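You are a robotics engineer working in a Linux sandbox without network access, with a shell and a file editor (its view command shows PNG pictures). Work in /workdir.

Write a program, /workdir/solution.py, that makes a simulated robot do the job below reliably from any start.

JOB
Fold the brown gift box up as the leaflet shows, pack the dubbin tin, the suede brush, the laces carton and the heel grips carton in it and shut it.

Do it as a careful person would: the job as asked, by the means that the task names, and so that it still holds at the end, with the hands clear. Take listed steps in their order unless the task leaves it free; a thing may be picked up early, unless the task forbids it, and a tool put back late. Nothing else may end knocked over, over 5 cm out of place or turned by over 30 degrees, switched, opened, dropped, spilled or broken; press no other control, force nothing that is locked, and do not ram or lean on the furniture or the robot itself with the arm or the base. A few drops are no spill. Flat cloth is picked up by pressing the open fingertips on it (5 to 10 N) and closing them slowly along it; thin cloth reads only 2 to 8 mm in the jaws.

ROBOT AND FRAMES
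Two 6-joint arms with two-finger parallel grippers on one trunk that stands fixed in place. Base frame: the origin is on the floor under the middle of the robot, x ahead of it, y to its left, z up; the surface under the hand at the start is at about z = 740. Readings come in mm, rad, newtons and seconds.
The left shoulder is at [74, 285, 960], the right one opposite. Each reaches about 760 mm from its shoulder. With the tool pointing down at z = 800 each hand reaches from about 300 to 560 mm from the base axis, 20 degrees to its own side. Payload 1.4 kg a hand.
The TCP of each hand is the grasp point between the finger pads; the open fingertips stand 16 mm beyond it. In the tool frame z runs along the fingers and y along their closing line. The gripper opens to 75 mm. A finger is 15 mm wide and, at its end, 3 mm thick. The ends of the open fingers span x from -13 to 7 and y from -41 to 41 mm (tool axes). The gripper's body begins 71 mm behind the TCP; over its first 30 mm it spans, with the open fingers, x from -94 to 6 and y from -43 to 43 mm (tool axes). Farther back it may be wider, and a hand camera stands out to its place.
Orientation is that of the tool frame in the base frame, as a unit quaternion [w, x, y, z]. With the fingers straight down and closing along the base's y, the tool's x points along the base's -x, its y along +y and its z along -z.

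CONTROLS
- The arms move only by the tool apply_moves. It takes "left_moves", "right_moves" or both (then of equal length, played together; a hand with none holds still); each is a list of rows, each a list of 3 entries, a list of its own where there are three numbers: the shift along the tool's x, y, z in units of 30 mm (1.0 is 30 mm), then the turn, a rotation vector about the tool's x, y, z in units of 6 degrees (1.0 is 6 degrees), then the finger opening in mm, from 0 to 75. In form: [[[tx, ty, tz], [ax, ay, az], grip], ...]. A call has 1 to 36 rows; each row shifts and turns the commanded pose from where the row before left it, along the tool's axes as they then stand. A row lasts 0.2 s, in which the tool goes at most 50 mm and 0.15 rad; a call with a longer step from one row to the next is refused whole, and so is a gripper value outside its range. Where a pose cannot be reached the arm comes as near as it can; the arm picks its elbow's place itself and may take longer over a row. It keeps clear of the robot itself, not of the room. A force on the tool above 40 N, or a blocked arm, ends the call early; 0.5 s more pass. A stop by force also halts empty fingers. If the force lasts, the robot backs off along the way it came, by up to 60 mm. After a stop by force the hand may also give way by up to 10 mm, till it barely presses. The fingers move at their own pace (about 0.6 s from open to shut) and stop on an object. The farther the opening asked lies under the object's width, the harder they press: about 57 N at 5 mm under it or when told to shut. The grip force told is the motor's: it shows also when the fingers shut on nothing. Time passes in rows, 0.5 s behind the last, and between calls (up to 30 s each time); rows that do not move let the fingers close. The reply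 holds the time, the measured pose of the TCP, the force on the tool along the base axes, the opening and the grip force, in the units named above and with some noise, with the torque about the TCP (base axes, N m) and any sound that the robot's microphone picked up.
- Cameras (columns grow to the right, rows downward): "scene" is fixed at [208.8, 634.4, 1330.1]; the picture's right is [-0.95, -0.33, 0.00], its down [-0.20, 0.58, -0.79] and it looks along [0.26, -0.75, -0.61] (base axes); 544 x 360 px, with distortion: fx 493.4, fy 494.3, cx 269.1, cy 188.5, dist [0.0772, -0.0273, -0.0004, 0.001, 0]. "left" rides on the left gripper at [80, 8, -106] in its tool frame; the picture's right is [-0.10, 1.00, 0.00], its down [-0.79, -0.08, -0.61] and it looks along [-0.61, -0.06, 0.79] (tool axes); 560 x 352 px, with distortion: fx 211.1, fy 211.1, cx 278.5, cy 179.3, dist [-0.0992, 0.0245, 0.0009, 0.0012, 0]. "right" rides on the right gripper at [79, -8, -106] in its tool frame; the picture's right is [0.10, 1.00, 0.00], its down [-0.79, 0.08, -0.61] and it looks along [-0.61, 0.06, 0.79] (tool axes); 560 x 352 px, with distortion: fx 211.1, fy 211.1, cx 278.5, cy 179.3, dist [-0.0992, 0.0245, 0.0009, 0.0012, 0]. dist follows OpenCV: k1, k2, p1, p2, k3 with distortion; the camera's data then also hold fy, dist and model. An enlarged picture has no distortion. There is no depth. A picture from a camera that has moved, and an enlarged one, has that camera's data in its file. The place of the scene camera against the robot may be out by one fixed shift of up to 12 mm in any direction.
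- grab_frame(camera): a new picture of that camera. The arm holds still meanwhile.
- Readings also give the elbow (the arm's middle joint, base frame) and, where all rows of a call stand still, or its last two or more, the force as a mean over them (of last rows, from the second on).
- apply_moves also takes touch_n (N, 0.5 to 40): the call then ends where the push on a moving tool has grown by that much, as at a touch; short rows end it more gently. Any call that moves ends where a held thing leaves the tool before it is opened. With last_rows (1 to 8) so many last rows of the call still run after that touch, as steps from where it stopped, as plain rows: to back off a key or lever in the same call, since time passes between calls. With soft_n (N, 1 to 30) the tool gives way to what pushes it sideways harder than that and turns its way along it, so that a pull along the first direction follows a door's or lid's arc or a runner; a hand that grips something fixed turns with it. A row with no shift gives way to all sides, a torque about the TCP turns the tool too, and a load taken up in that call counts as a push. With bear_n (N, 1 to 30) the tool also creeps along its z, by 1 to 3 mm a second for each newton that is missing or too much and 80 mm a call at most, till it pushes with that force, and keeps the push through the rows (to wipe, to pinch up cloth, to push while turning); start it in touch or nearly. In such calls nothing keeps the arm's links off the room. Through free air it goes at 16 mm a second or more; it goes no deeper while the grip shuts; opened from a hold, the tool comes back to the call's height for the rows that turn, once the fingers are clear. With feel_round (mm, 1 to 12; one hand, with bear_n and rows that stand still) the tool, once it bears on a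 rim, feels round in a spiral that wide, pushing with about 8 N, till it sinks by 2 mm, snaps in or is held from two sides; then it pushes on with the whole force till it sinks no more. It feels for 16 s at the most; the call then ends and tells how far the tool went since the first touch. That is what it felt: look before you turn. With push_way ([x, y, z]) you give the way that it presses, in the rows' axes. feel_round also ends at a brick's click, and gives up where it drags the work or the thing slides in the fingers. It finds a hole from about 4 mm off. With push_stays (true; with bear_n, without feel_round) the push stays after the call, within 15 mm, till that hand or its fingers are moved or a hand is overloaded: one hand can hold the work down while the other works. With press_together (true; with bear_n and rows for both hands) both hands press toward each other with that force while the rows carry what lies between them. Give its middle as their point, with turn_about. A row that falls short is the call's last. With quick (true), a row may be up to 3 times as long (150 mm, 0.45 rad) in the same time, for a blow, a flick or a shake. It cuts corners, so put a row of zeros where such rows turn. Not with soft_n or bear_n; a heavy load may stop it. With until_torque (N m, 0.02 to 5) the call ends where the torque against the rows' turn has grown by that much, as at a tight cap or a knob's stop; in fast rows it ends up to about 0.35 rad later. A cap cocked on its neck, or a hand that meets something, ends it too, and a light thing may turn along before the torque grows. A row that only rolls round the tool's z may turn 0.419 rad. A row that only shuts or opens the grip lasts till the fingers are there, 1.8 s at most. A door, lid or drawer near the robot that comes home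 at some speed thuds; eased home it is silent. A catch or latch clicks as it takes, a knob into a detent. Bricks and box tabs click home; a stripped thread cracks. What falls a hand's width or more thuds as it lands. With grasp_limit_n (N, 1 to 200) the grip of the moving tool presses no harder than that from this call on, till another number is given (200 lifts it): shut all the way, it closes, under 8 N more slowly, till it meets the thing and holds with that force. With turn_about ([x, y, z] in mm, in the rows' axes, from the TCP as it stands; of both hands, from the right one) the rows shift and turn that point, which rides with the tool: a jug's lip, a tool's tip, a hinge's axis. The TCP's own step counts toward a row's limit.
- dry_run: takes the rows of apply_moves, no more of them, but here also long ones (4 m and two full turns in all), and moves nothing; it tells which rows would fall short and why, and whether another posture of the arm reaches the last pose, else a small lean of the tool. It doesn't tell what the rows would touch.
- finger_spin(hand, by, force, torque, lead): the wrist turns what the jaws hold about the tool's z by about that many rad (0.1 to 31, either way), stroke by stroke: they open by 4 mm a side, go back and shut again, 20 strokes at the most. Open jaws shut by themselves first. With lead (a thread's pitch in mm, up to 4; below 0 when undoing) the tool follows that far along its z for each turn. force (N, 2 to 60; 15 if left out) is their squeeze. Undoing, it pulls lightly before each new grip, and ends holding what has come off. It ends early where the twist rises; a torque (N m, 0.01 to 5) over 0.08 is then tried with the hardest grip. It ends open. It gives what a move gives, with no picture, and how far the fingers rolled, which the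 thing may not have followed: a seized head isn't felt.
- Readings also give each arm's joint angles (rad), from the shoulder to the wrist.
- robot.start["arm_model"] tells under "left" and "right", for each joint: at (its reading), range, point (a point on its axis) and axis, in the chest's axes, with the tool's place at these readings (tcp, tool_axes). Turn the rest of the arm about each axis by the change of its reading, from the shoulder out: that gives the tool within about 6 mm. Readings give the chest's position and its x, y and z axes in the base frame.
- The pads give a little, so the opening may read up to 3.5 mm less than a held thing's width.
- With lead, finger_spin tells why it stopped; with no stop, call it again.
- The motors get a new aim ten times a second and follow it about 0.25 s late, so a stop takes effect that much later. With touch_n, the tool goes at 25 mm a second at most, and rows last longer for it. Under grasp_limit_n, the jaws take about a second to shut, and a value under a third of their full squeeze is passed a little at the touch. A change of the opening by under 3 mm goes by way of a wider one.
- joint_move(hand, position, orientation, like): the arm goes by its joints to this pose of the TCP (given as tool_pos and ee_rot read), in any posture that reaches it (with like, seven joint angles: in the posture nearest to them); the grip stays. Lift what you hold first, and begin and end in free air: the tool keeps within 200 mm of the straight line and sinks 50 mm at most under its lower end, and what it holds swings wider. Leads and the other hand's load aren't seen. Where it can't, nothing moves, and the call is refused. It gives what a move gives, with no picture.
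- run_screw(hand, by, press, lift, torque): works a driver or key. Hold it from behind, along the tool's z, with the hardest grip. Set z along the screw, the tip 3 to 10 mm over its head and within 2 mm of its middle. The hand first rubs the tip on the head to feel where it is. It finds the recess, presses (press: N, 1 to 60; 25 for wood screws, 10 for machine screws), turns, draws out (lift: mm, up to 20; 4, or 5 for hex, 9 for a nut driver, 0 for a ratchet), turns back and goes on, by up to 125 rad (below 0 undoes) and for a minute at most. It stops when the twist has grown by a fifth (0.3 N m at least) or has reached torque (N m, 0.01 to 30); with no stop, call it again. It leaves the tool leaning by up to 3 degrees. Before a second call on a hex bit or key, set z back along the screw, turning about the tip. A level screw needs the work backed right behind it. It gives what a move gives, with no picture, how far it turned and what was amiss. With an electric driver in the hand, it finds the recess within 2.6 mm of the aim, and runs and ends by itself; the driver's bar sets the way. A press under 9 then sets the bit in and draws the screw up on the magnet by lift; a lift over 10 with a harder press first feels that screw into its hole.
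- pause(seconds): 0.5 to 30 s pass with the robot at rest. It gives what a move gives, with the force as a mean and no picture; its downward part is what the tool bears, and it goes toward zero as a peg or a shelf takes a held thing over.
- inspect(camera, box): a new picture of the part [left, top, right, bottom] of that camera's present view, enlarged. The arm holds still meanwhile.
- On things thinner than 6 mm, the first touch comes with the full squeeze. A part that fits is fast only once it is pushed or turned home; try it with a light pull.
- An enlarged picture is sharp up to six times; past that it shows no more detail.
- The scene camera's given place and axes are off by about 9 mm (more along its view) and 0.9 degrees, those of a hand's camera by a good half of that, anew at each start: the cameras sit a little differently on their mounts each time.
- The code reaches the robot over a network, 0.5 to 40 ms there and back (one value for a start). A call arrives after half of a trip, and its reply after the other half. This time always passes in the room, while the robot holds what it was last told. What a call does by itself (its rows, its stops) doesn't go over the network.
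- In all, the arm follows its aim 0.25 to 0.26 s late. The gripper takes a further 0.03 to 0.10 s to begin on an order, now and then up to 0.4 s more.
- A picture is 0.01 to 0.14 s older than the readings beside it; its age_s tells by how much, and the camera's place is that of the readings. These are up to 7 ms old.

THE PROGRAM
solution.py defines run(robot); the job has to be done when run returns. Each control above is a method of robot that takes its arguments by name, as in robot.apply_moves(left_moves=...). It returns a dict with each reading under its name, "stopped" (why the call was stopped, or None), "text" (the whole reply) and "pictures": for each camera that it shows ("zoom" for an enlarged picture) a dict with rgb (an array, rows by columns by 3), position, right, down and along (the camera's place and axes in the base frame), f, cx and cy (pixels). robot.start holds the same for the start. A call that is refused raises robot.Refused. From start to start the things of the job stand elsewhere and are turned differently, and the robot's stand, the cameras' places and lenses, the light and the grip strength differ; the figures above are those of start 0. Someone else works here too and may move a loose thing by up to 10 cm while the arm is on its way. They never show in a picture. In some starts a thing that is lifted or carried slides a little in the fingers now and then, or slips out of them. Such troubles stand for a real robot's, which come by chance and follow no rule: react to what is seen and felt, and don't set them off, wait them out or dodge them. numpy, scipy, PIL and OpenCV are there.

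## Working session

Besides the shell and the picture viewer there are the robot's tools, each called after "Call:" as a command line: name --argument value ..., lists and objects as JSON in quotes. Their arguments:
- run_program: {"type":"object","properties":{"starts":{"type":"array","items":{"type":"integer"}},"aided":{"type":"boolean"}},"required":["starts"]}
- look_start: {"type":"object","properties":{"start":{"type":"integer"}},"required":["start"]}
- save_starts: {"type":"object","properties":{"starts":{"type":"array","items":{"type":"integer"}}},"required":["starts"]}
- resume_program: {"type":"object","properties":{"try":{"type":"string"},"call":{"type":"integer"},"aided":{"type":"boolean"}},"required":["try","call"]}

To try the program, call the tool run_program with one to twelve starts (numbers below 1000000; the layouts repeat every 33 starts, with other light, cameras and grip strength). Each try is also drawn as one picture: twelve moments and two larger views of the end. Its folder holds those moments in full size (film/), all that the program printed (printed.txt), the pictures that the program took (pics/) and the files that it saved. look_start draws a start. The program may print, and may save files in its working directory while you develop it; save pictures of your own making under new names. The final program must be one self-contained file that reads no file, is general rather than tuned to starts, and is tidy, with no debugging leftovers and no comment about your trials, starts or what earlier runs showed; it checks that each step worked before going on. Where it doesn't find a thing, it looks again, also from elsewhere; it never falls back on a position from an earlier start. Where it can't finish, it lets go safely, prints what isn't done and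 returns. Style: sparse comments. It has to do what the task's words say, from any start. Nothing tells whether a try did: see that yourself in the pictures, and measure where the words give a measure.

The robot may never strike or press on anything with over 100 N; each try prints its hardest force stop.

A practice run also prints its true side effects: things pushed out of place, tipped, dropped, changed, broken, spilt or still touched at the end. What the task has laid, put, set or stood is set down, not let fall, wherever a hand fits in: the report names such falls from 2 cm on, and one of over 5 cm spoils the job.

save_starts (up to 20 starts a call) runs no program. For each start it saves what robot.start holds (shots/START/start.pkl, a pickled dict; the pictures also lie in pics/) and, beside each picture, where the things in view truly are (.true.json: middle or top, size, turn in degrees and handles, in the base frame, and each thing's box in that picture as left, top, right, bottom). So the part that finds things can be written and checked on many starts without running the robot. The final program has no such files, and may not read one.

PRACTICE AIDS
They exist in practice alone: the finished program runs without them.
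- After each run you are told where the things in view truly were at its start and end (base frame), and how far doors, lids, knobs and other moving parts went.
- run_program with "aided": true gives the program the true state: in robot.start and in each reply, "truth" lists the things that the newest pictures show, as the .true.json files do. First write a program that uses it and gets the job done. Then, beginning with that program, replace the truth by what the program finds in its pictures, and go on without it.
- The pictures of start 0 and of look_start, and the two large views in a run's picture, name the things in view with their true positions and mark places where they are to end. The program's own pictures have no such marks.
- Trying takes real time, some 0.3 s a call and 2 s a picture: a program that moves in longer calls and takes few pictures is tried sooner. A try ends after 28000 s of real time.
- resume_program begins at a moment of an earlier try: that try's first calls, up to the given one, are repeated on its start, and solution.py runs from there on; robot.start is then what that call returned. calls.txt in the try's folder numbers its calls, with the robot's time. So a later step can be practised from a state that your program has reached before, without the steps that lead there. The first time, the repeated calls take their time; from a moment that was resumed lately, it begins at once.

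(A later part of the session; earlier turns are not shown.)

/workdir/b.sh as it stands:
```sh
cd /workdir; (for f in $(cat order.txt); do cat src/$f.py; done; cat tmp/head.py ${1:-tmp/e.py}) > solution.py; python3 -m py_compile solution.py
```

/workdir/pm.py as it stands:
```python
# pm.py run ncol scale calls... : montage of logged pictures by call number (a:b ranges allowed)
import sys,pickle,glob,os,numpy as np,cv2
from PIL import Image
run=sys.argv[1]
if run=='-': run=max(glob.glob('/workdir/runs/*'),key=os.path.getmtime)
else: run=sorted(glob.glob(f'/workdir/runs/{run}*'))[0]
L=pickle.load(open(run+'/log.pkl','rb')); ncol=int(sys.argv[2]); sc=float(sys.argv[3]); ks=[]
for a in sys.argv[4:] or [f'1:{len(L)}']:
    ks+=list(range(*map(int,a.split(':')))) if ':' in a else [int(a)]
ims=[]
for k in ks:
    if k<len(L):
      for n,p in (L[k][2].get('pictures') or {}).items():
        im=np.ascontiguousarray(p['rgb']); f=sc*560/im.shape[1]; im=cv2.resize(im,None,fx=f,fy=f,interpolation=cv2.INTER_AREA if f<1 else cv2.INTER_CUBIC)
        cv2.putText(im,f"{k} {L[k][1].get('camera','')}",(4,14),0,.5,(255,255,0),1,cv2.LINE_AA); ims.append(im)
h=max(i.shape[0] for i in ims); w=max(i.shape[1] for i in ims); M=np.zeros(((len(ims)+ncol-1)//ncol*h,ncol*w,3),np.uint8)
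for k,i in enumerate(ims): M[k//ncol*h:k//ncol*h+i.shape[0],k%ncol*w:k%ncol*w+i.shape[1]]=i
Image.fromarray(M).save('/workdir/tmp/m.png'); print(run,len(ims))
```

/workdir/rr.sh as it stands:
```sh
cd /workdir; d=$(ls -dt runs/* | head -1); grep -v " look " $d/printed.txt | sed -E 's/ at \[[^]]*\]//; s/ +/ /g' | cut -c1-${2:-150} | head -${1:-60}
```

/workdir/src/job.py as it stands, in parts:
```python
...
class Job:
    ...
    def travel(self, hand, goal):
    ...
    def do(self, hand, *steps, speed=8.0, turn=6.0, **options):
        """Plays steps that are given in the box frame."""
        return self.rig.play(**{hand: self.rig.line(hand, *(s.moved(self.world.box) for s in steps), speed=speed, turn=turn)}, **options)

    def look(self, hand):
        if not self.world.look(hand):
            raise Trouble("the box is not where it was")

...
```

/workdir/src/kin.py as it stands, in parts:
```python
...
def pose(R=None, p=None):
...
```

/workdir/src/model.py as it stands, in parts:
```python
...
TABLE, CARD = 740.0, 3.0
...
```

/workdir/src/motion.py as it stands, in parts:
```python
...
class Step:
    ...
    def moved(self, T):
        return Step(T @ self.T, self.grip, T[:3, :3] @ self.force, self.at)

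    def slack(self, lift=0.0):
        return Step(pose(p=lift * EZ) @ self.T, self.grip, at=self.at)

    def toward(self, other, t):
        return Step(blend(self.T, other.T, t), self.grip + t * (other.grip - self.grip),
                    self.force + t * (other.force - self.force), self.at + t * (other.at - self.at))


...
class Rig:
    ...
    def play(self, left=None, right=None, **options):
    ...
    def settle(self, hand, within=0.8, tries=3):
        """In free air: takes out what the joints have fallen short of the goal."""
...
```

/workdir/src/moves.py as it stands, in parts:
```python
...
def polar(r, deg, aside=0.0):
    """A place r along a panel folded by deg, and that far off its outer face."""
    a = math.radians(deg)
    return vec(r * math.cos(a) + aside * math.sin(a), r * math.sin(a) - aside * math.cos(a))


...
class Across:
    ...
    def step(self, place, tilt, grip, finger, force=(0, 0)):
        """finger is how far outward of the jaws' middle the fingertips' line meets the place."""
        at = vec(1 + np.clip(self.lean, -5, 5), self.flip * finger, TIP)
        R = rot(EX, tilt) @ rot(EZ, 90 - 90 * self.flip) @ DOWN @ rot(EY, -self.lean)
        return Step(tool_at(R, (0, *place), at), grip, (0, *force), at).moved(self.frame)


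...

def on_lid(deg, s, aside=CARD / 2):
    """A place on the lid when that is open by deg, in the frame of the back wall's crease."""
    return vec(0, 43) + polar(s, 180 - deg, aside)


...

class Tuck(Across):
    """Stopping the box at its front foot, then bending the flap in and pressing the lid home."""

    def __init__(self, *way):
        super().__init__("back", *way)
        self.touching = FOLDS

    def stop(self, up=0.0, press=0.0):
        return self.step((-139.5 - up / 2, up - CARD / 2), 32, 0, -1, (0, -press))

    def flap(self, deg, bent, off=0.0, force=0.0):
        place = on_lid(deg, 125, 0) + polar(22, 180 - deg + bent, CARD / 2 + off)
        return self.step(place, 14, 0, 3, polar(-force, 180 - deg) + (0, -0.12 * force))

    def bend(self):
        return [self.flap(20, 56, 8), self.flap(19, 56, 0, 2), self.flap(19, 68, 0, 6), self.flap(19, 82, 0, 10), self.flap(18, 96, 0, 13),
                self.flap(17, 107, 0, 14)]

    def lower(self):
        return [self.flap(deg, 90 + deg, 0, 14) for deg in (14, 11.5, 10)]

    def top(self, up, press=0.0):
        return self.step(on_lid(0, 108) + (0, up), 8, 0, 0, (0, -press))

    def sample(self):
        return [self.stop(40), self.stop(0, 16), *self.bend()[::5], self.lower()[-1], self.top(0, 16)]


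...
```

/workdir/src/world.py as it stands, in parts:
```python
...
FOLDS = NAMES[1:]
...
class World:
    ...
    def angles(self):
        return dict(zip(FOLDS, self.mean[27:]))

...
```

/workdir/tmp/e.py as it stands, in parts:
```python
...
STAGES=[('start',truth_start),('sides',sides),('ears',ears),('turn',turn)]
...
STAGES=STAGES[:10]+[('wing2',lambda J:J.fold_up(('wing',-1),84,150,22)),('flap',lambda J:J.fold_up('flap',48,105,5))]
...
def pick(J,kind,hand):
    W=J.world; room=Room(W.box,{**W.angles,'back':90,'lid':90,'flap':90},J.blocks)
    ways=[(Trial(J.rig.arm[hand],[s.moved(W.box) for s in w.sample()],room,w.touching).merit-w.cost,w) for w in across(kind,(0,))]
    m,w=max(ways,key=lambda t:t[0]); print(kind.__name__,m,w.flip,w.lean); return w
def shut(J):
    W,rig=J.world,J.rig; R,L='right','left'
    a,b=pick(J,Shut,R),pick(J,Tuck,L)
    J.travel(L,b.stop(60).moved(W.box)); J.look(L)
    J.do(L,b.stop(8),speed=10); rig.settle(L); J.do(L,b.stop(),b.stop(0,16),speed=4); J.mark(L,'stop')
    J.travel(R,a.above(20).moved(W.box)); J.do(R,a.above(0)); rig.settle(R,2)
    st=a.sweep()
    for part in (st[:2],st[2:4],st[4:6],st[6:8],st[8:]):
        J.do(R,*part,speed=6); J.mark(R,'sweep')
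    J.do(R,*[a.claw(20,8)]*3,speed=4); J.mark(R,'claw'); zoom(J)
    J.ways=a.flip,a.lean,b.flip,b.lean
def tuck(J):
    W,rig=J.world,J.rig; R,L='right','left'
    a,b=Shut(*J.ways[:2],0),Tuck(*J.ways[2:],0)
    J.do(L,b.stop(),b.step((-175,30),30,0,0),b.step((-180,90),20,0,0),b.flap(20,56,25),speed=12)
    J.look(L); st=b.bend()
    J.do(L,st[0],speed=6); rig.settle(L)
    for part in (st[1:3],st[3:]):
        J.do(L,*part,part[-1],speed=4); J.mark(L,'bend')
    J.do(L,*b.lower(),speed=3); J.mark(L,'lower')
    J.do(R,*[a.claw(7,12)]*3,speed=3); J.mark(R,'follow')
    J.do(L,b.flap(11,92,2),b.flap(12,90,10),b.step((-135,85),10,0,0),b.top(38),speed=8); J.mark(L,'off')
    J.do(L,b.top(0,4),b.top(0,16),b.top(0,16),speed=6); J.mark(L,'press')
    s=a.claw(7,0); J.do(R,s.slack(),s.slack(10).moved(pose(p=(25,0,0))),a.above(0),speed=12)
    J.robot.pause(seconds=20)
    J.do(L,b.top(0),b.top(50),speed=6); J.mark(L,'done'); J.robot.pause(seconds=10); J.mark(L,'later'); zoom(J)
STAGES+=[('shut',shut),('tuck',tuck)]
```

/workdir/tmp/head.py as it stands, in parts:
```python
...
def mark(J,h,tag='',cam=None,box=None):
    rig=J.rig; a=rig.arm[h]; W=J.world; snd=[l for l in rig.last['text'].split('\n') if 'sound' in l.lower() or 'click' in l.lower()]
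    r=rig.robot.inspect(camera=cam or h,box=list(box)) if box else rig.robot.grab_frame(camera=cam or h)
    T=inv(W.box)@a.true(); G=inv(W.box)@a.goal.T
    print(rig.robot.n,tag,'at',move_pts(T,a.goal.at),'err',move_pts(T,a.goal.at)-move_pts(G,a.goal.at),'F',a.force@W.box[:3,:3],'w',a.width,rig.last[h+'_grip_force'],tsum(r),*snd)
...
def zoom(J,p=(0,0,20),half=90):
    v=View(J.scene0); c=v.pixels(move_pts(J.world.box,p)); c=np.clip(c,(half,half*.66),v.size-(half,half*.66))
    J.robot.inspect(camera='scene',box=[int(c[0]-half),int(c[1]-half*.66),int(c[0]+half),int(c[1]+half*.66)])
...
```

Call:
resume_program --try "060_start4" --call 412 --aided true

```text
start 4: the program ran to its end; ended at 784 s after 31 calls; force stops 1, the hardest at 42 N; side effects: gift lid is still touched; picture: runs/061_start4/film.png
truly, at the start (base frame, mm): brown gift box middle [369.0, -44.0, 741.0], turned -91.0 degrees; dubbin tin middle [432.0, 230.0, 751.0], turned 20.0 degrees; brown gift box inside top [370.0, -44.0, 743.0], turned -91.0 degrees; suede brush middle [327.0, 188.0, 753.0], turned 8.0 degrees; laces carton middle [494.0, -262.0, 749.0], turned 38.0 degrees; heel grips carton middle [277.0, -295.0, 749.0], turned 24.0 degrees; brown gift box right front ear middle [275.0, -165.0, 741.0], turned to -0.0 degrees (shut 90.0, open 0.0); brown gift box right side middle [366.0, -168.0, 741.0], turned to 0.0 degrees (shut 90.0, open 0.0); brown gift box front wall middle [279.0, -43.0, 741.0], turned to -0.0 degrees (shut 90.0, open 0.0); brown gift box wall top middle [255.0, -42.0, 741.0], turned to -0.0 degrees (shut 90.0, open 0.0); brown gift box inner wall middle [230.0, -41.0, 741.0], turned to 0.0 degrees (shut 90.0, open 0.0); brown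 gift box left front ear middle [280.0, 80.0, 741.0], turned to -0.0 degrees (shut 90.0, open 0.0); brown gift box right back ear middle [455.0, -169.0, 741.0], turned to 0.0 degrees (shut 90.0, open 0.0); brown gift box left side middle [371.0, 79.0, 741.0], turned to 0.0 degrees (shut 90.0, open 0.0); brown gift box back wall middle [458.0, -46.0, 741.0], turned to -0.0 degrees (shut 90.0, open 0.0); brown gift box left back ear middle [460.0, 77.0, 741.0], turned to 0.0 degrees (shut 90.0, open 0.0)
truly, at the end (base frame, mm): brown gift box middle [440.0, 18.0, 754.0], turned 162.0 degrees; dubbin tin middle [432.0, 230.0, 751.0], turned 20.0 degrees; brown gift box inside top [440.0, 16.0, 756.0], turned 162.0 degrees; suede brush middle [327.0, 188.0, 753.0], turned 8.0 degrees; heel grips carton middle [277.0, -295.0, 749.0], turned 24.0 degrees; brown gift box wall top middle [462.0, 85.0, 784.0], turned to 94.0 degrees (shut 90.0, open 0.0); brown gift box front wall middle [462.0, 85.0, 763.0], turned to 89.3 degrees (shut 90.0, open 0.0); brown gift box inner wall middle [460.0, 78.0, 764.0], turned to 85.1 degrees (shut 90.0, open 0.0); brown gift box back wall middle [417.0, -55.0, 785.0], turned to 52.4 degrees (shut 90.0, open 0.0); brown gift box lid middle [405.0, -91.0, 860.0], turned to 0.4 degrees (shut 90.0, open 0.0); brown gift box right front ear middle [390.0, 105.0, 763.0], turned to 89.5 degrees (shut 90.0, open 0.0); brown gift box right back ear middle [348.0, -16.0, 787.0], turned to 86.6 degrees (shut 90.0, open 0.0); brown gift box left back ear middle [495.0, -64.0, 787.0], turned to 86.6 degrees (shut 90.0, open 0.0); brown gift box left side middle [538.0, -10.0, 775.0], turned to 89.6 degrees (shut 90.0, open 0.0); brown gift box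 left lid wing middle [500.0, -108.0, 870.0], turned to 93.3 degrees (shut 90.0, open 0.0); brown gift box right lid wing middle [315.0, -48.0, 870.0], turned to 84.3 degrees (shut 90.0, open 0.0)
truly, parts that move: brown gift box right front ear turns from 90 (shut) to 0 (open) degrees: -0 at the start, -0 to 89.5 on the way, 89.5 at the end; brown gift box right side turns from 90 (shut) to 0 (open) degrees: 0 at the start, 0 to 89.6 on the way, 89.6 at the end; brown gift box front wall turns from 90 (shut) to 0 (open) degrees: -0 at the start, -0 to 89.3 on the way, 89.3 at the end; brown gift box wall top turns from 90 (shut) to 0 (open) degrees: -0 at the start, -0 to 94.1 on the way, 94 at the end; brown gift box inner wall turns from 90 (shut) to 0 (open) degrees: 0 at the start, 0 to 85.1 on the way, 85.1 at the end; brown gift box left front ear turns from 90 (shut) to 0 (open) degrees: -0 at the start, -0 to 89.5 on the way, 89.5 at the end; brown gift box right back ear turns from 90 (shut) to 0 (open) degrees: 0 at the start, 0 to 94.9 on the way, 86.6 at the end; brown gift box left side turns from 90 (shut) to 0 (open) degrees: 0 at the start, 0 to 89.6 on the way, 89.6 at the end
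resumed back 412
Shut 10.0 -1 0
Tuck 9.0 -1 10
414 look left False q=0.27 n=90 box[434, -7, 741]y248t0 wt=94 fw=89 flap=54 iw=85 Lfe=90 Rw=84 lid=1 Rs=90 Ls=90 Lw=93
420 stop at [-74.1   3.1  -3.3] err [-2.1  3.1 -3.3] F [-1.  -4.2 19.7] w 0.0 38.5 box[434, -7, 741]y248t0 fw=89 iw=85 wt=94 flap=54 Lfe=90 Rw=84 lid=1 Ls=90 Rs=90 Lbe=86
427 sweep at [110.3   3.1  84.2] err [-2.2  3.1  4.7] F [ 3.7 -3.6  3.7] w 72.0 0.0 box[437, 0, 741]y249t0 fw=89 wt=94 lid=1 bw=59 flap=54 Lw=93 Ls=90 Lbe=87 Rbe=87 Rs=90
429 sweep at [65.   4.2 84.7] err [-4.   4.2  0.2] F [ 4.  -3.6  3.4] w 72.0 0.1 box[437, 1, 754]y248t10 fw=89 wt=94 bw=71 lid=2 Lbe=88 Rbe=88 Lw=93 Ls=90 Rs=90 flap=54
431 sweep at [53.2  1.8 72.1] err [ 0.6  1.8 -9.6] F [ 5.8 -3.2  4.3] w 71.8 0.0 box[436, 2, 757]y247t13 fw=89 wt=94 bw=78 Lbe=89 lid=1 Rbe=89 Ls=90 Rs=90 Lw=93 flap=54
433 sweep at [49.3  0.6 58.4] err [ 10.5   0.6 -14. ] F [15.9 -5.5  8.5] w 71.4 0.1 box[435, 1, 750]y247t7 fw=89 wt=94 bw=91 Lbe=92 Rbe=92 lid=1 Ls=90 Rs=90 Lw=93 flap=54
435 sweep at [51.8  1.7 50.6] err [ 20.8   1.7 -10.2] F [21.1 -6.  20.4] w 71.2 0.1 box[436, 1, 747]y247t5 fw=89 wt=94 bw=91 Lbe=95 lid=1 Rbe=95 Ls=90 Rs=90 Lw=93 flap=54
437 claw at [87.8 -2.6 15.4] err [32.8 -2.6 -8.5] F [16.7  2.1 36.1] w 72.0 0.1 box[438, 0, 750]y249t8 fw=89 wt=94 bw=79 Lbe=89 Rbe=89 Ls=90 Rs=90 Lw=93 flap=54
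CKPT shut call 439
TROUBLE stopped in row 10 (right hand): the force on the tool passed its limit at 42 N (the readings are from after the stop); the commanded pose is now the measured one ['    J.do(L,b.stop(),b.step((-175,30),30,0,0),b.step((-180,90),20,0,0),b.flap(20,56,25),speed=12)', '  File "solution.py", line 1268, in do', '           ~~~~~~~~~~~~~^^^^^^^^^^^^^^^^^^^^^^^^^^^^^^^^^^^^^^^^^^^^^^^^^^^^^^^^^^^^^^^^^^^^^^^^^^^^^^^^^^^^^^^^^^^^^^^^^^^^^^^^^^^^^', '    raise Trouble(why)']
box[440, 18, 754]y252t10 wt=94 fw=89 bw=52 Rfe=90 Rbe=87 Lbe=87 Ls=90 Lw=93 Rw=84 Rs=90 flap=54
box[440, 18, 754]y252t10 wt=94 fw=89 iw=85 bw=52 Rfe=90 Rbe=87 Lbe=87 Ls=90 Lw=93 Rw=84
box[440, 18, 754]y252t10 wt=94 fw=89 iw=85 bw=52 Rfe=90 Rbe=87 Lbe=87 Ls=90 Lw=93 Rw=84
```

```bash
cd /workdir && ./py pm.py - 3 1 420 427 429 431 433 435 437 438
```

```text
/workdir/runs/061_start4 8
```

View /workdir/tmp/m.png

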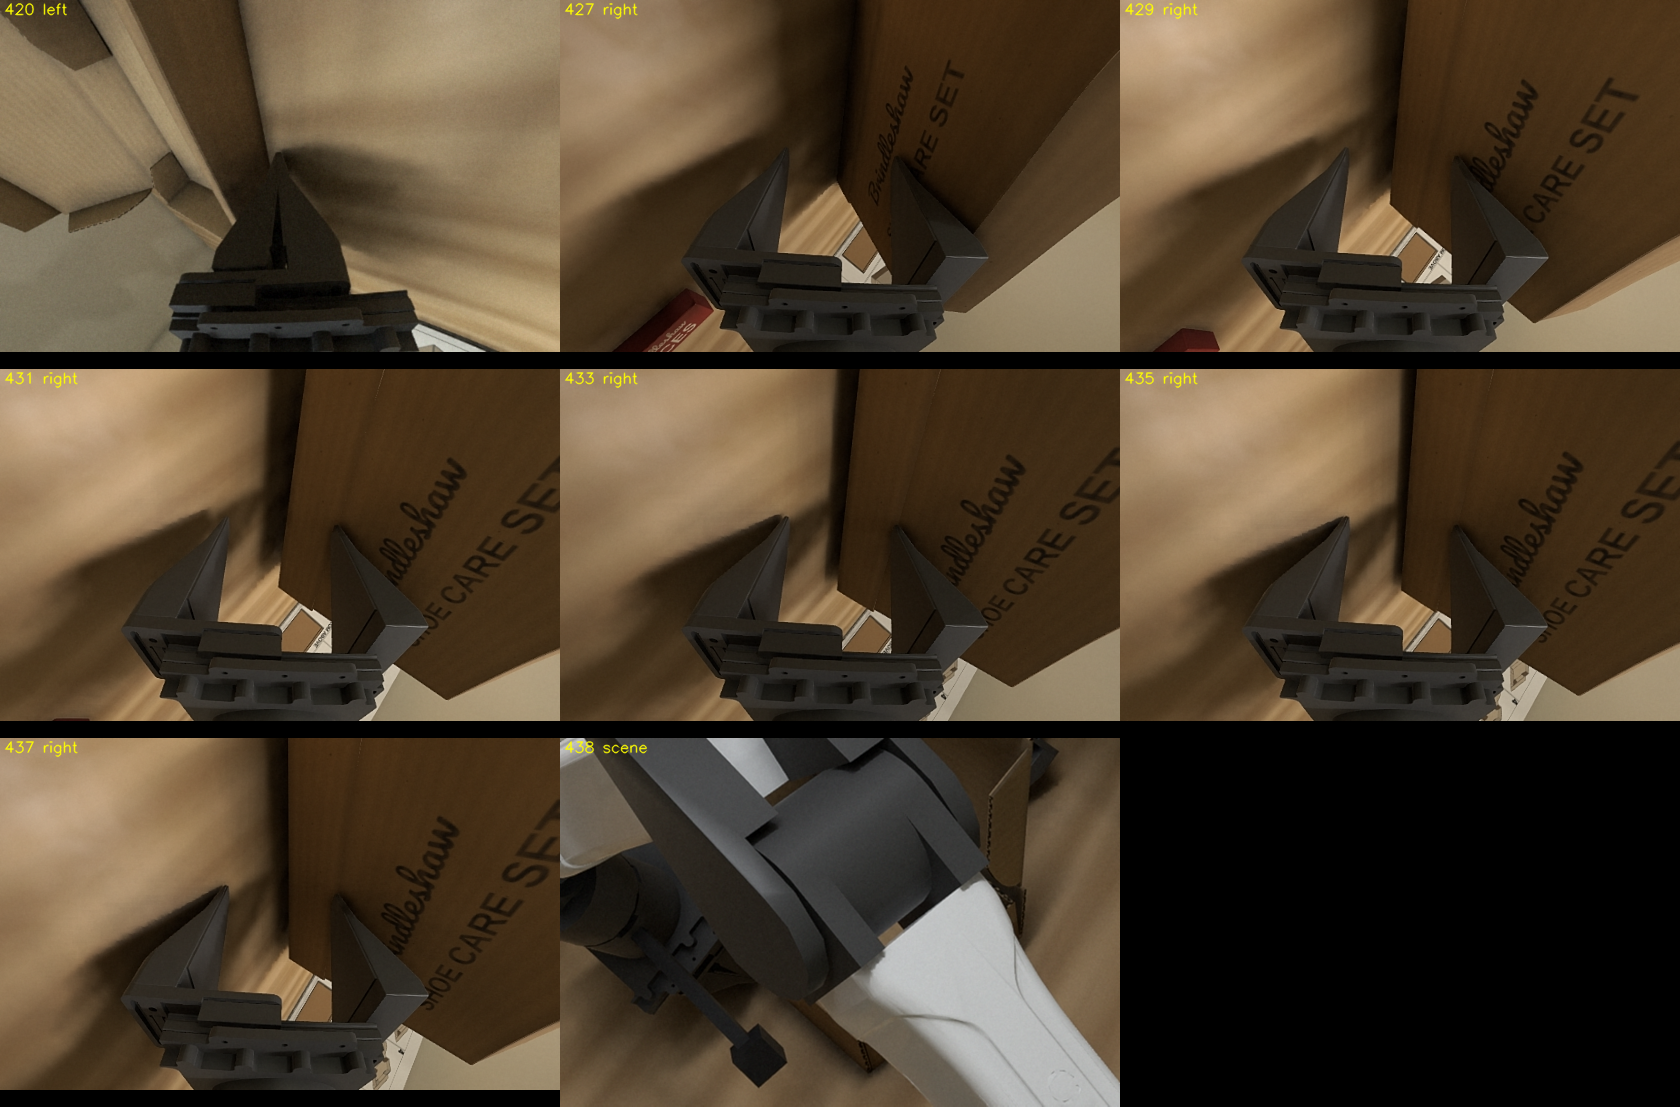

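```bash
cd /workdir && python3 - <<'E'
p='/workdir/src/moves.py'; s=open(p).read()
a=s.index('def on_lid('); b=s.index('class Tuck(Across):')
s=s[:a]+'''def on_lid(deg, s, aside=CARD / 2, back=90):
    """A place on the lid when that is open by deg, in the frame of the back wall's crease."""
    return polar(43, back) + polar(s, 180 - deg, aside)


class Shut(Across):
    """Creasing the lid by its flap; then pushing it over with one fingertip while the other backs the back wall."""

    def __init__(self, *way):
        super().__init__("back", *way)
        self.touching = FOLDS

    def hook(self, back, lid, force=(0, 0), off=0.0):
        turn = back + lid
        place = on_lid(180 - turn, 125, 0, back) + polar(12, turn + 56, CARD / 2 + 2.5) + (off / 2, off)
        return self.step(place, np.interp(turn, (50, 160), (-42, -16)), 0, 0, force)

    def crease(self, rest):
        steps = [self.hook(rest + d, 0) for d in (-12, -4, 4)]
        for back in np.linspace(rest + 8, 90, 8):
            lid = 14 * (back - rest) / (90 - rest)
            steps.append(self.hook(back, lid, polar(-min(0.3 * (back - rest), 4.5), back + lid, -lid / 6)))
        return steps + [self.hook(90, lid, (-2, np.interp(lid, (14, 45), (-4.5, -2.4)))) for lid in range(20, 73, 4)]

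    def release(self):
        return [self.hook(*turn) for turn in ((90, 66), (84, 58), (75, 50), (65, 44), (52, 36))] + [self.hook(45, 30, off=30)]

    def lead(self, place, force=(0, 0), grip=74):
        return self.step(place, -42, grip, -grip / 2 - 1.5, force)

    def above(self, z):
        return self.lead((60 + z, 84 + z))

    def sweep(self):
        return [self.lead((30, 84)), *[self.lead(on_lid(deg, 47, CARD / 2 + 1, back), force) for deg, back, force in (
            (75, 63, (-1.5, 0)), (60, 73, (-3, -1)), (48, 82, (-4.5, -2.5)), (38, 88, (-5.5, -4)), (31, 90, (-5.5, -5.5)), (25, 90, (-5, -6)))]]

    def claw(self, deg, force, rear=0.0):
        """The rear fingertip is on the back wall; rear is its share of the force."""
        place = on_lid(deg, 47, CARD / 2 + 1)
        grip = (CARD / 2 - place[0]) / math.cos(math.radians(42)) - 2
        return self.step(place + polar(grip * rear, -42), -42, grip, grip * (rear - 0.5) - 1.5, force)

    def sample(self):
        return [*self.crease(47)[::5], self.above(20), *self.sweep()[::3], self.claw(24, (-13, -9), 1), self.claw(8, (-3, -12))]


'''+s[b:]
s=s.replace('''        return [self.flap(20, 56, 8), self.flap(19, 56, 0, 2), self.flap(19, 68, 0, 6), self.flap(19, 82, 0, 10), self.flap(18, 96, 0, 13),
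                self.flap(17, 107, 0, 14)]''','''        return [self.flap(31, 56), self.flap(23, 56, 0, 1), self.flap(21, 60, 0, 3), self.flap(21, 70, 0, 6), self.flap(20, 83, 0, 9.5),
                self.flap(19, 96, 0, 12.5), self.flap(18, 107, 0, 14)]''')
open(p,'w').write(s)
p='/workdir/tmp/e.py'; s=open(p).read()
s=s[:s.index('def shut(J):')]+'''def shut(J):
    W,rig=J.world,J.rig; R,L='right','left'
    a,b=pick(J,Shut,R),pick(J,Tuck,L); J.ways=a.flip,a.lean,b.flip,b.lean
    J.travel(L,b.stop(60).moved(W.box)); J.look(L)
    J.do(L,b.stop(8),speed=10); rig.settle(L); J.do(L,b.stop(),b.stop(0,16),speed=4); J.mark(L,'stop')
    st=a.crease(W.angles['back'])
    J.travel(R,st[0].moved(W.box)); J.look(R); st=a.crease(W.angles['back']); J.do(R,st[0]); rig.settle(R,1.5)
    for part in (st[1:4],st[4:11],st[11:16],st[16:21],st[21:]):
        J.do(R,*part,speed=8); J.mark(R,'crease')
    J.robot.pause(seconds=20); J.do(R,*a.release(),speed=14); J.mark(R,'released')
def push(J):
    W,rig=J.world,J.rig; R,L='right','left'
    a,b=Shut(*J.ways[:2],0),Tuck(*J.ways[2:],0)
    J.do(R,a.above(50),a.above(0),speed=15); J.look(R); J.do(R,a.above(0)); rig.settle(R,2)
    st=a.sweep()
    for part in (st[:3],st[3:5],st[5:]):
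        J.do(R,*part,speed=5); J.mark(R,'sweep')
    J.do(R,*[a.claw(25,(-4,-6.5))]*3,speed=4); J.do(R,a.claw(25,(-1,-7))); J.mark(R,'claw')
def both(J,left,right):
    B=J.world.box; J.rig.play(left=[s.moved(B) for s in left],right=[s.moved(B) for s in right])
def fine(steps,n=3):
    return [x.toward(y,(i+1)/n) for x,y in zip(steps,steps[1:]) for i in range(n)]
def tuck(J):
    W,rig=J.world,J.rig; R,L='right','left'
    a,b=Shut(*J.ways[:2],0),Tuck(*J.ways[2:],0)
    J.do(L,b.stop(),b.step((-175,30),30,0,0),b.step((-180,100),20,0,0),b.flap(36,56,15),speed=12)
    J.look(L); st=b.bend()
    J.do(L,st[0],speed=6); rig.settle(L); J.do(L,st[1],speed=3); J.mark(L,'touch')
    rs=[a.claw(25,(-f,-7),min(f/7,1)) for f in (1,3,6,9.5,12.5,13.5)]
    both(J,fine(st[1:4]),fine(rs[:3])); J.mark(L,'bend')
    both(J,fine(st[3:]),fine(rs[2:])); J.mark(L,'bend'); J.mark(R,'backing')
    J.do(L,*b.lower(),speed=3); J.mark(L,'lower')
    both(J,fine([b.lower()[-1],b.flap(10.5,96,0,6),b.flap(11,92,3,0)]),fine([rs[-1],a.claw(14,(-6,-7),.8),a.claw(9,(-1,-9))])); J.mark(L,'unloaded')
    J.do(L,b.flap(12,90,12),b.step((-138,85),10,0,0),b.top(38),speed=8); J.mark(L,'off')
    J.do(L,b.top(0,4),b.top(0,16),b.top(0,16),speed=6); J.mark(L,'press')
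    s=a.claw(9,(0,0)); J.do(R,s,s.slack(10).moved(pose(p=(25,0,0))),a.above(0),speed=12)
    J.robot.pause(seconds=20)
    J.do(L,b.top(0),b.top(50),speed=6); J.mark(L,'done'); J.robot.pause(seconds=10); J.mark(L,'later'); zoom(J)
STAGES+=[('shut',shut),('push',push),('tuck',tuck)]
'''
open(p,'w').write(s)
E
sh b.sh
```

```text
(no output)
```

Call:
resume_program --try "060_start4" --call 412 --aided true

```text
start 4: the program ran to its end; ended at 884 s after 68 calls; force stops 0; side effects: gift flap is still touched; picture: runs/062_start4/film.png
truly, at the start (base frame, mm): brown gift box middle [369.0, -44.0, 741.0], turned -91.0 degrees; dubbin tin middle [432.0, 230.0, 751.0], turned 20.0 degrees; brown gift box inside top [370.0, -44.0, 743.0], turned -91.0 degrees; suede brush middle [327.0, 188.0, 753.0], turned 8.0 degrees; laces carton middle [494.0, -262.0, 749.0], turned 38.0 degrees; heel grips carton middle [277.0, -295.0, 749.0], turned 24.0 degrees; brown gift box right front ear middle [275.0, -165.0, 741.0], turned to -0.0 degrees (shut 90.0, open 0.0); brown gift box right side middle [366.0, -168.0, 741.0], turned to 0.0 degrees (shut 90.0, open 0.0); brown gift box front wall middle [279.0, -43.0, 741.0], turned to -0.0 degrees (shut 90.0, open 0.0); brown gift box wall top middle [255.0, -42.0, 741.0], turned to -0.0 degrees (shut 90.0, open 0.0); brown gift box inner wall middle [230.0, -41.0, 741.0], turned to 0.0 degrees (shut 90.0, open 0.0); brown gift box left front ear middle [280.0, 80.0, 741.0], turned to -0.0 degrees (shut 90.0, open 0.0); brown gift box right back ear middle [455.0, -169.0, 741.0], turned to 0.0 degrees (shut 90.0, open 0.0); brown gift box left side middle [371.0, 79.0, 741.0], turned to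 0.0 degrees (shut 90.0, open 0.0); brown gift box back wall middle [458.0, -46.0, 741.0], turned to -0.0 degrees (shut 90.0, open 0.0); brown gift box left back ear middle [460.0, 77.0, 741.0], turned to 0.0 degrees (shut 90.0, open 0.0)
truly, at the end (base frame, mm): brown gift box middle [429.0, -13.0, 741.0], turned 161.0 degrees; dubbin tin middle [432.0, 230.0, 751.0], turned 20.0 degrees; suede brush middle [327.0, 188.0, 753.0], turned 8.0 degrees; laces carton middle [446.0, -321.0, 749.0], turned 80.0 degrees; heel grips carton middle [277.0, -295.0, 749.0], turned 24.0 degrees; brown gift box lid flap middle [444.0, 33.0, 837.0], turned to 67.9 degrees (shut 90.0, open 0.0); brown gift box wall top middle [449.0, 49.0, 784.0], turned to 94.0 degrees (shut 90.0, open 0.0); brown gift box lid middle [423.0, -31.0, 816.0], turned to 67.0 degrees (shut 90.0, open 0.0); brown gift box inner wall middle [448.0, 45.0, 763.0], turned to 85.1 degrees (shut 90.0, open 0.0); brown gift box front wall middle [450.0, 52.0, 763.0], turned to 89.3 degrees (shut 90.0, open 0.0); brown gift box back wall middle [406.0, -79.0, 763.0], turned to 82.6 degrees (shut 90.0, open 0.0); brown gift box right front ear middle [379.0, 72.0, 763.0], turned to 89.5 degrees (shut 90.0, open 0.0); brown gift box right back ear middle [335.0, -49.0, 763.0], turned to 89.0 degrees (shut 90.0, open 0.0); brown gift box right lid wing middle [333.0, 10.0, 803.0], turned to 87.1 degrees (shut 90.0, open 0.0); brown gift box left side middle [525.0, -45.0, 763.0], turned to 89.6 degrees (shut 90.0, open 0.0); brown gift box right side middle [332.0, 20.0, 763.0], turned to 89.6 degrees (shut 90.0, open 0.0)
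truly, parts that move: brown gift box right front ear turns from 90 (shut) to 0 (open) degrees: -0 at the start, -0 to 89.5 on the way, 89.5 at the end; brown gift box right side turns from 90 (shut) to 0 (open) degrees: 0 at the start, 0 to 89.6 on the way, 89.6 at the end; brown gift box front wall turns from 90 (shut) to 0 (open) degrees: -0 at the start, -0 to 89.4 on the way, 89.3 at the end; brown gift box wall top turns from 90 (shut) to 0 (open) degrees: -0 at the start, -0 to 94 on the way, 94 at the end; brown gift box inner wall turns from 90 (shut) to 0 (open) degrees: 0 at the start, 0 to 85.2 on the way, 85.1 at the end; brown gift box left front ear turns from 90 (shut) to 0 (open) degrees: -0 at the start, -0 to -0 on the way, -0 at the end; brown gift box right back ear turns from 90 (shut) to 0 (open) degrees: 0 at the start, 0 to 90.1 on the way, 89 at the end; brown gift box left side turns from 90 (shut) to 0 (open) degrees: 0 at the start, 0 to 89.6 on the way, 89.6 at the end
 sweep at [56.1  1.2 87.7] err [-2.6  1.2  3.1] F [ 4.7 -4.7  3.2] w 73.7 0.0 box[439, -3, 742]y249t0 fw=89 iw=85 wt=94 lid=21 bw=82 Lbe=89 Rbe=89 Lw=93 Rw=84 flap=54 Ls=90
445 sweep at [29.5  0.8 76.9] err [-4.   0.8  1.5] F [ 7.2 -4.3  4.9] w 73.9 0.0 box[439, -3, 741]y249t0 fw=89 iw=85 wt=94 bw=91 lid=42 Lbe=90 Rbe=90 Lw=93 Rw=84 Ls=90 flap=54
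447 sweep at [22.   0.8 66.6] err [-4.   0.8 -0. ] F [ 5.7 -4.4  6.5] w 74.1 1.1 box[439, -3, 741]y249t0 fw=89 iw=85 bw=91 wt=94 lid=58 Lbe=90 Rbe=90 flap=54 Lw=93 Rw=87 Ls=90
450 claw at [27.6  1.5 61.5] err [ 1.6  1.5 -5.2] F [-1.5  3.4  0.9] w 56.7 1.7 box[439, -3, 741]y249t0 fw=89 iw=85 wt=94 bw=91 lid=62 Lbe=90 flap=54 Rbe=90 Lw=93 Rw=87 Ls=90
CKPT push call 451
453 look left True q=0.42 n=29 box[439, -3, 741]y249t0 bw=91 flap=54 lid=62 wt=94 fw=89 Rw=87 Ls=90 Rs=90
459 touch at [-64.3   3.5  86.2] err [2.5 3.5 3.6] F [-0.8  0.9  3.2] w 0.0 38.0 box[439, -3, 741]y249t0 flap=54 bw=90 wt=94 lid=66 fw=89 Rw=87 Ls=90 Rs=90
461 bend at [-54.2   0.7  70.3] err [10.6  0.7 -3.4] F [-5.2 -1.   4.1] w 0.0 37.9 box[435, -5, 741]y248t0 flap=68 bw=90 wt=94 lid=72 fw=89 Rw=87 Ls=90 Rs=90
463 bend at [-37.1  -1.5  54.2] err [16.1 -1.5 -7. ] F [-11.5   0.7   5.7] w 0.0 37.7 box[433, -7, 743]y248t1 flap=107 wt=94 bw=86 iw=85 fw=89 lid=84 Rw=87 Ls=90 Rs=90
464 backing at [68.5 -3.9 22.2] err [ 1.  -3.9 -7. ] F [13.1 -2.4  5.7] w 56.9 3.2 box[433, -7, 743]y248t1 flap=107 wt=94 bw=86 iw=85 fw=89 lid=84 Rw=87 Ls=90 Rs=90
466 lower at [-39.   -2.2  42.6] err [18.1 -2.2 -1.6] F [-10.2  -2.2   5.1] w 0.0 38.0 box[433, -7, 744]y248t2 wt=94 flap=102 bw=86 iw=85 fw=89 lid=89 Rw=87 Ls=90 Rs=90
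468 unloaded at [-49.   -1.4  42.8] err [14.1 -1.4 -4.5] F [ 3.3  7.5 -5.2] w 0.0 37.7 box[433, -4, 744]y249t2 wt=94 flap=102 bw=86 iw=85 fw=89 lid=89 Ls=90 Rw=87 Rs=90
470 off at [-56.3  -6.5  69.5] err [-15.8  -6.5 -14.5] F [ -4.1 -11.6  -5.2] w 0.0 38.1 box[437, 15, 759]y251t15 wt=94 flap=101 bw=86 iw=85 fw=89 lid=89 Ls=90 Rw=87 Rs=90
472 press at [-54.   -4.8  36.1] err [-13.5  -4.8  -9.9] F [-2.2  5.1 18.4] w 0.0 35.8 box[434, -2, 741]y251t0 wt=94 flap=111 bw=86 iw=85 fw=89 lid=90 Ls=90 Rw=87 Rs=90
476 done at [-42.3  -3.7  91. ] err [-1.8 -3.7 -5. ] F [ 1.2 -2.1 -3.9] w 0.0 38.6 box[429, -13, 741]y251t0 flap=69 wt=94 lid=68 iw=85 fw=89 bw=83 Rw=87 Ls=90 Rs=90
478 later at [-42.3  -3.7  91. ] err [-1.8 -3.7 -5. ] F [ 1.2 -2.1 -3.9] w 0.0 38.6 box[429, -13, 741]y251t0 flap=68 wt=94 lid=67 iw=85 fw=89 bw=83 Rw=87 Ls=90 Rs=90
CKPT tuck call 480
```

```bash
cd /workdir && sh rr.sh 16 200; ./py pm.py - 3 1 453 459 461 463 466 468 470 472 476
```

```text
resumed back 412
Shut 10.0 -1 0
Tuck 9.0 -1 10
420 stop err [-0.6 3.2 -3.2] F [-1.9 -2.2 18.6] w 0.0 38.5 box[434, -7, 741]y248t0 fw=89 iw=85 wt=94 flap=54 Rw=84 Ls=90 lid=1 Rs=90 bw=47 Lbe=86
425 crease err [ 2.8 -3.1 -2.4] F [ 2.5 0.6 -4. ] w 0.0 39.8 box[436, -1, 741]y248t0 fw=89 iw=85 flap=55 wt=94 Rfe=90 lid=1 Ls=90 Rs=90 Rw=84 Lw=93 bw=50
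427 crease err [ 1.1 -5. -3. ] F [ 5.9 -6. 3. ] w 0.0 38.9 box[436, -1, 741]y248t0 fw=89 flap=82 iw=85 wt=94 Rfe=90 lid=9 Lw=93 Rw=84 Ls=90 Rs=90 bw=86
429 crease err [-4.9 -5.8 1.9] F [ 7.2 -7.3 1.5] w 0.0 39.2 box[436, -1, 741]y248t0 fw=89 flap=77 iw=85 wt=94 lid=28 Rfe=90 Lw=93 Rw=84 Ls=90 Rs=90 bw=91
431 crease err [-6.4 0.3 -0.2] F [ 9.1 -5.5 -1.4] w 0.0 39.0 box[437, -6, 741]y248t0 fw=89 iw=85 wt=94 Ls=90 Rs=90 lid=16 bw=56 Lbe=87 flap=57 Lw=93
433 crease err [-2.1 2.6 -3.6] F [11.9 -7.1 -0.6] w 0.0 39.2 box[437, -6, 741]y248t0 fw=89 iw=85 wt=94 Ls=90 Rs=90 Lbe=86 bw=44 Rbe=86 lid=15 Lw=93
436 released err [ 3.5 -2.4 0.9] F [-3.1 4.7 0.5] w 0.0 39.3 box[437, -6, 741]y248t0 fw=89 iw=85 wt=94 flap=54 Rfe=90 lid=15 Ls=90 Rs=90 Rw=84 Lw=93
CKPT shut call 437
443 sweep err [-2.6 1.2 3.1] F [ 4.7 -4.7 3.2] w 73.7 0.0 box[439, -3, 742]y249t0 fw=89 iw=85 wt=94 lid=21 bw=82 Lbe=89 Rbe=89 Lw=93 Rw=84 flap=54 Ls=90
445 sweep err [-4. 0.8 1.5] F [ 7.2 -4.3 4.9] w 73.9 0.0 box[439, -3, 741]y249t0 fw=89 iw=85 wt=94 bw=91 lid=42 Lbe=90 Rbe=90 Lw=93 Rw=84 Ls=90 flap=54
447 sweep err [-4. 0.8 -0. ] F [ 5.7 -4.4 6.5] w 74.1 1.1 box[439, -3, 741]y249t0 fw=89 iw=85 bw=91 wt=94 lid=58 Lbe=90 Rbe=90 flap=54 Lw=93 Rw=87 Ls=90
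450 claw err [ 1.6 1.5 -5.2] F [-1.5 3.4 0.9] w 56.7 1.7 box[439, -3, 741]y249t0 fw=89 iw=85 wt=94 bw=91 lid=62 Lbe=90 flap=54 Rbe=90 Lw=93 Rw=87 Ls=90
CKPT push call 451
/workdir/runs/062_start4 9
```

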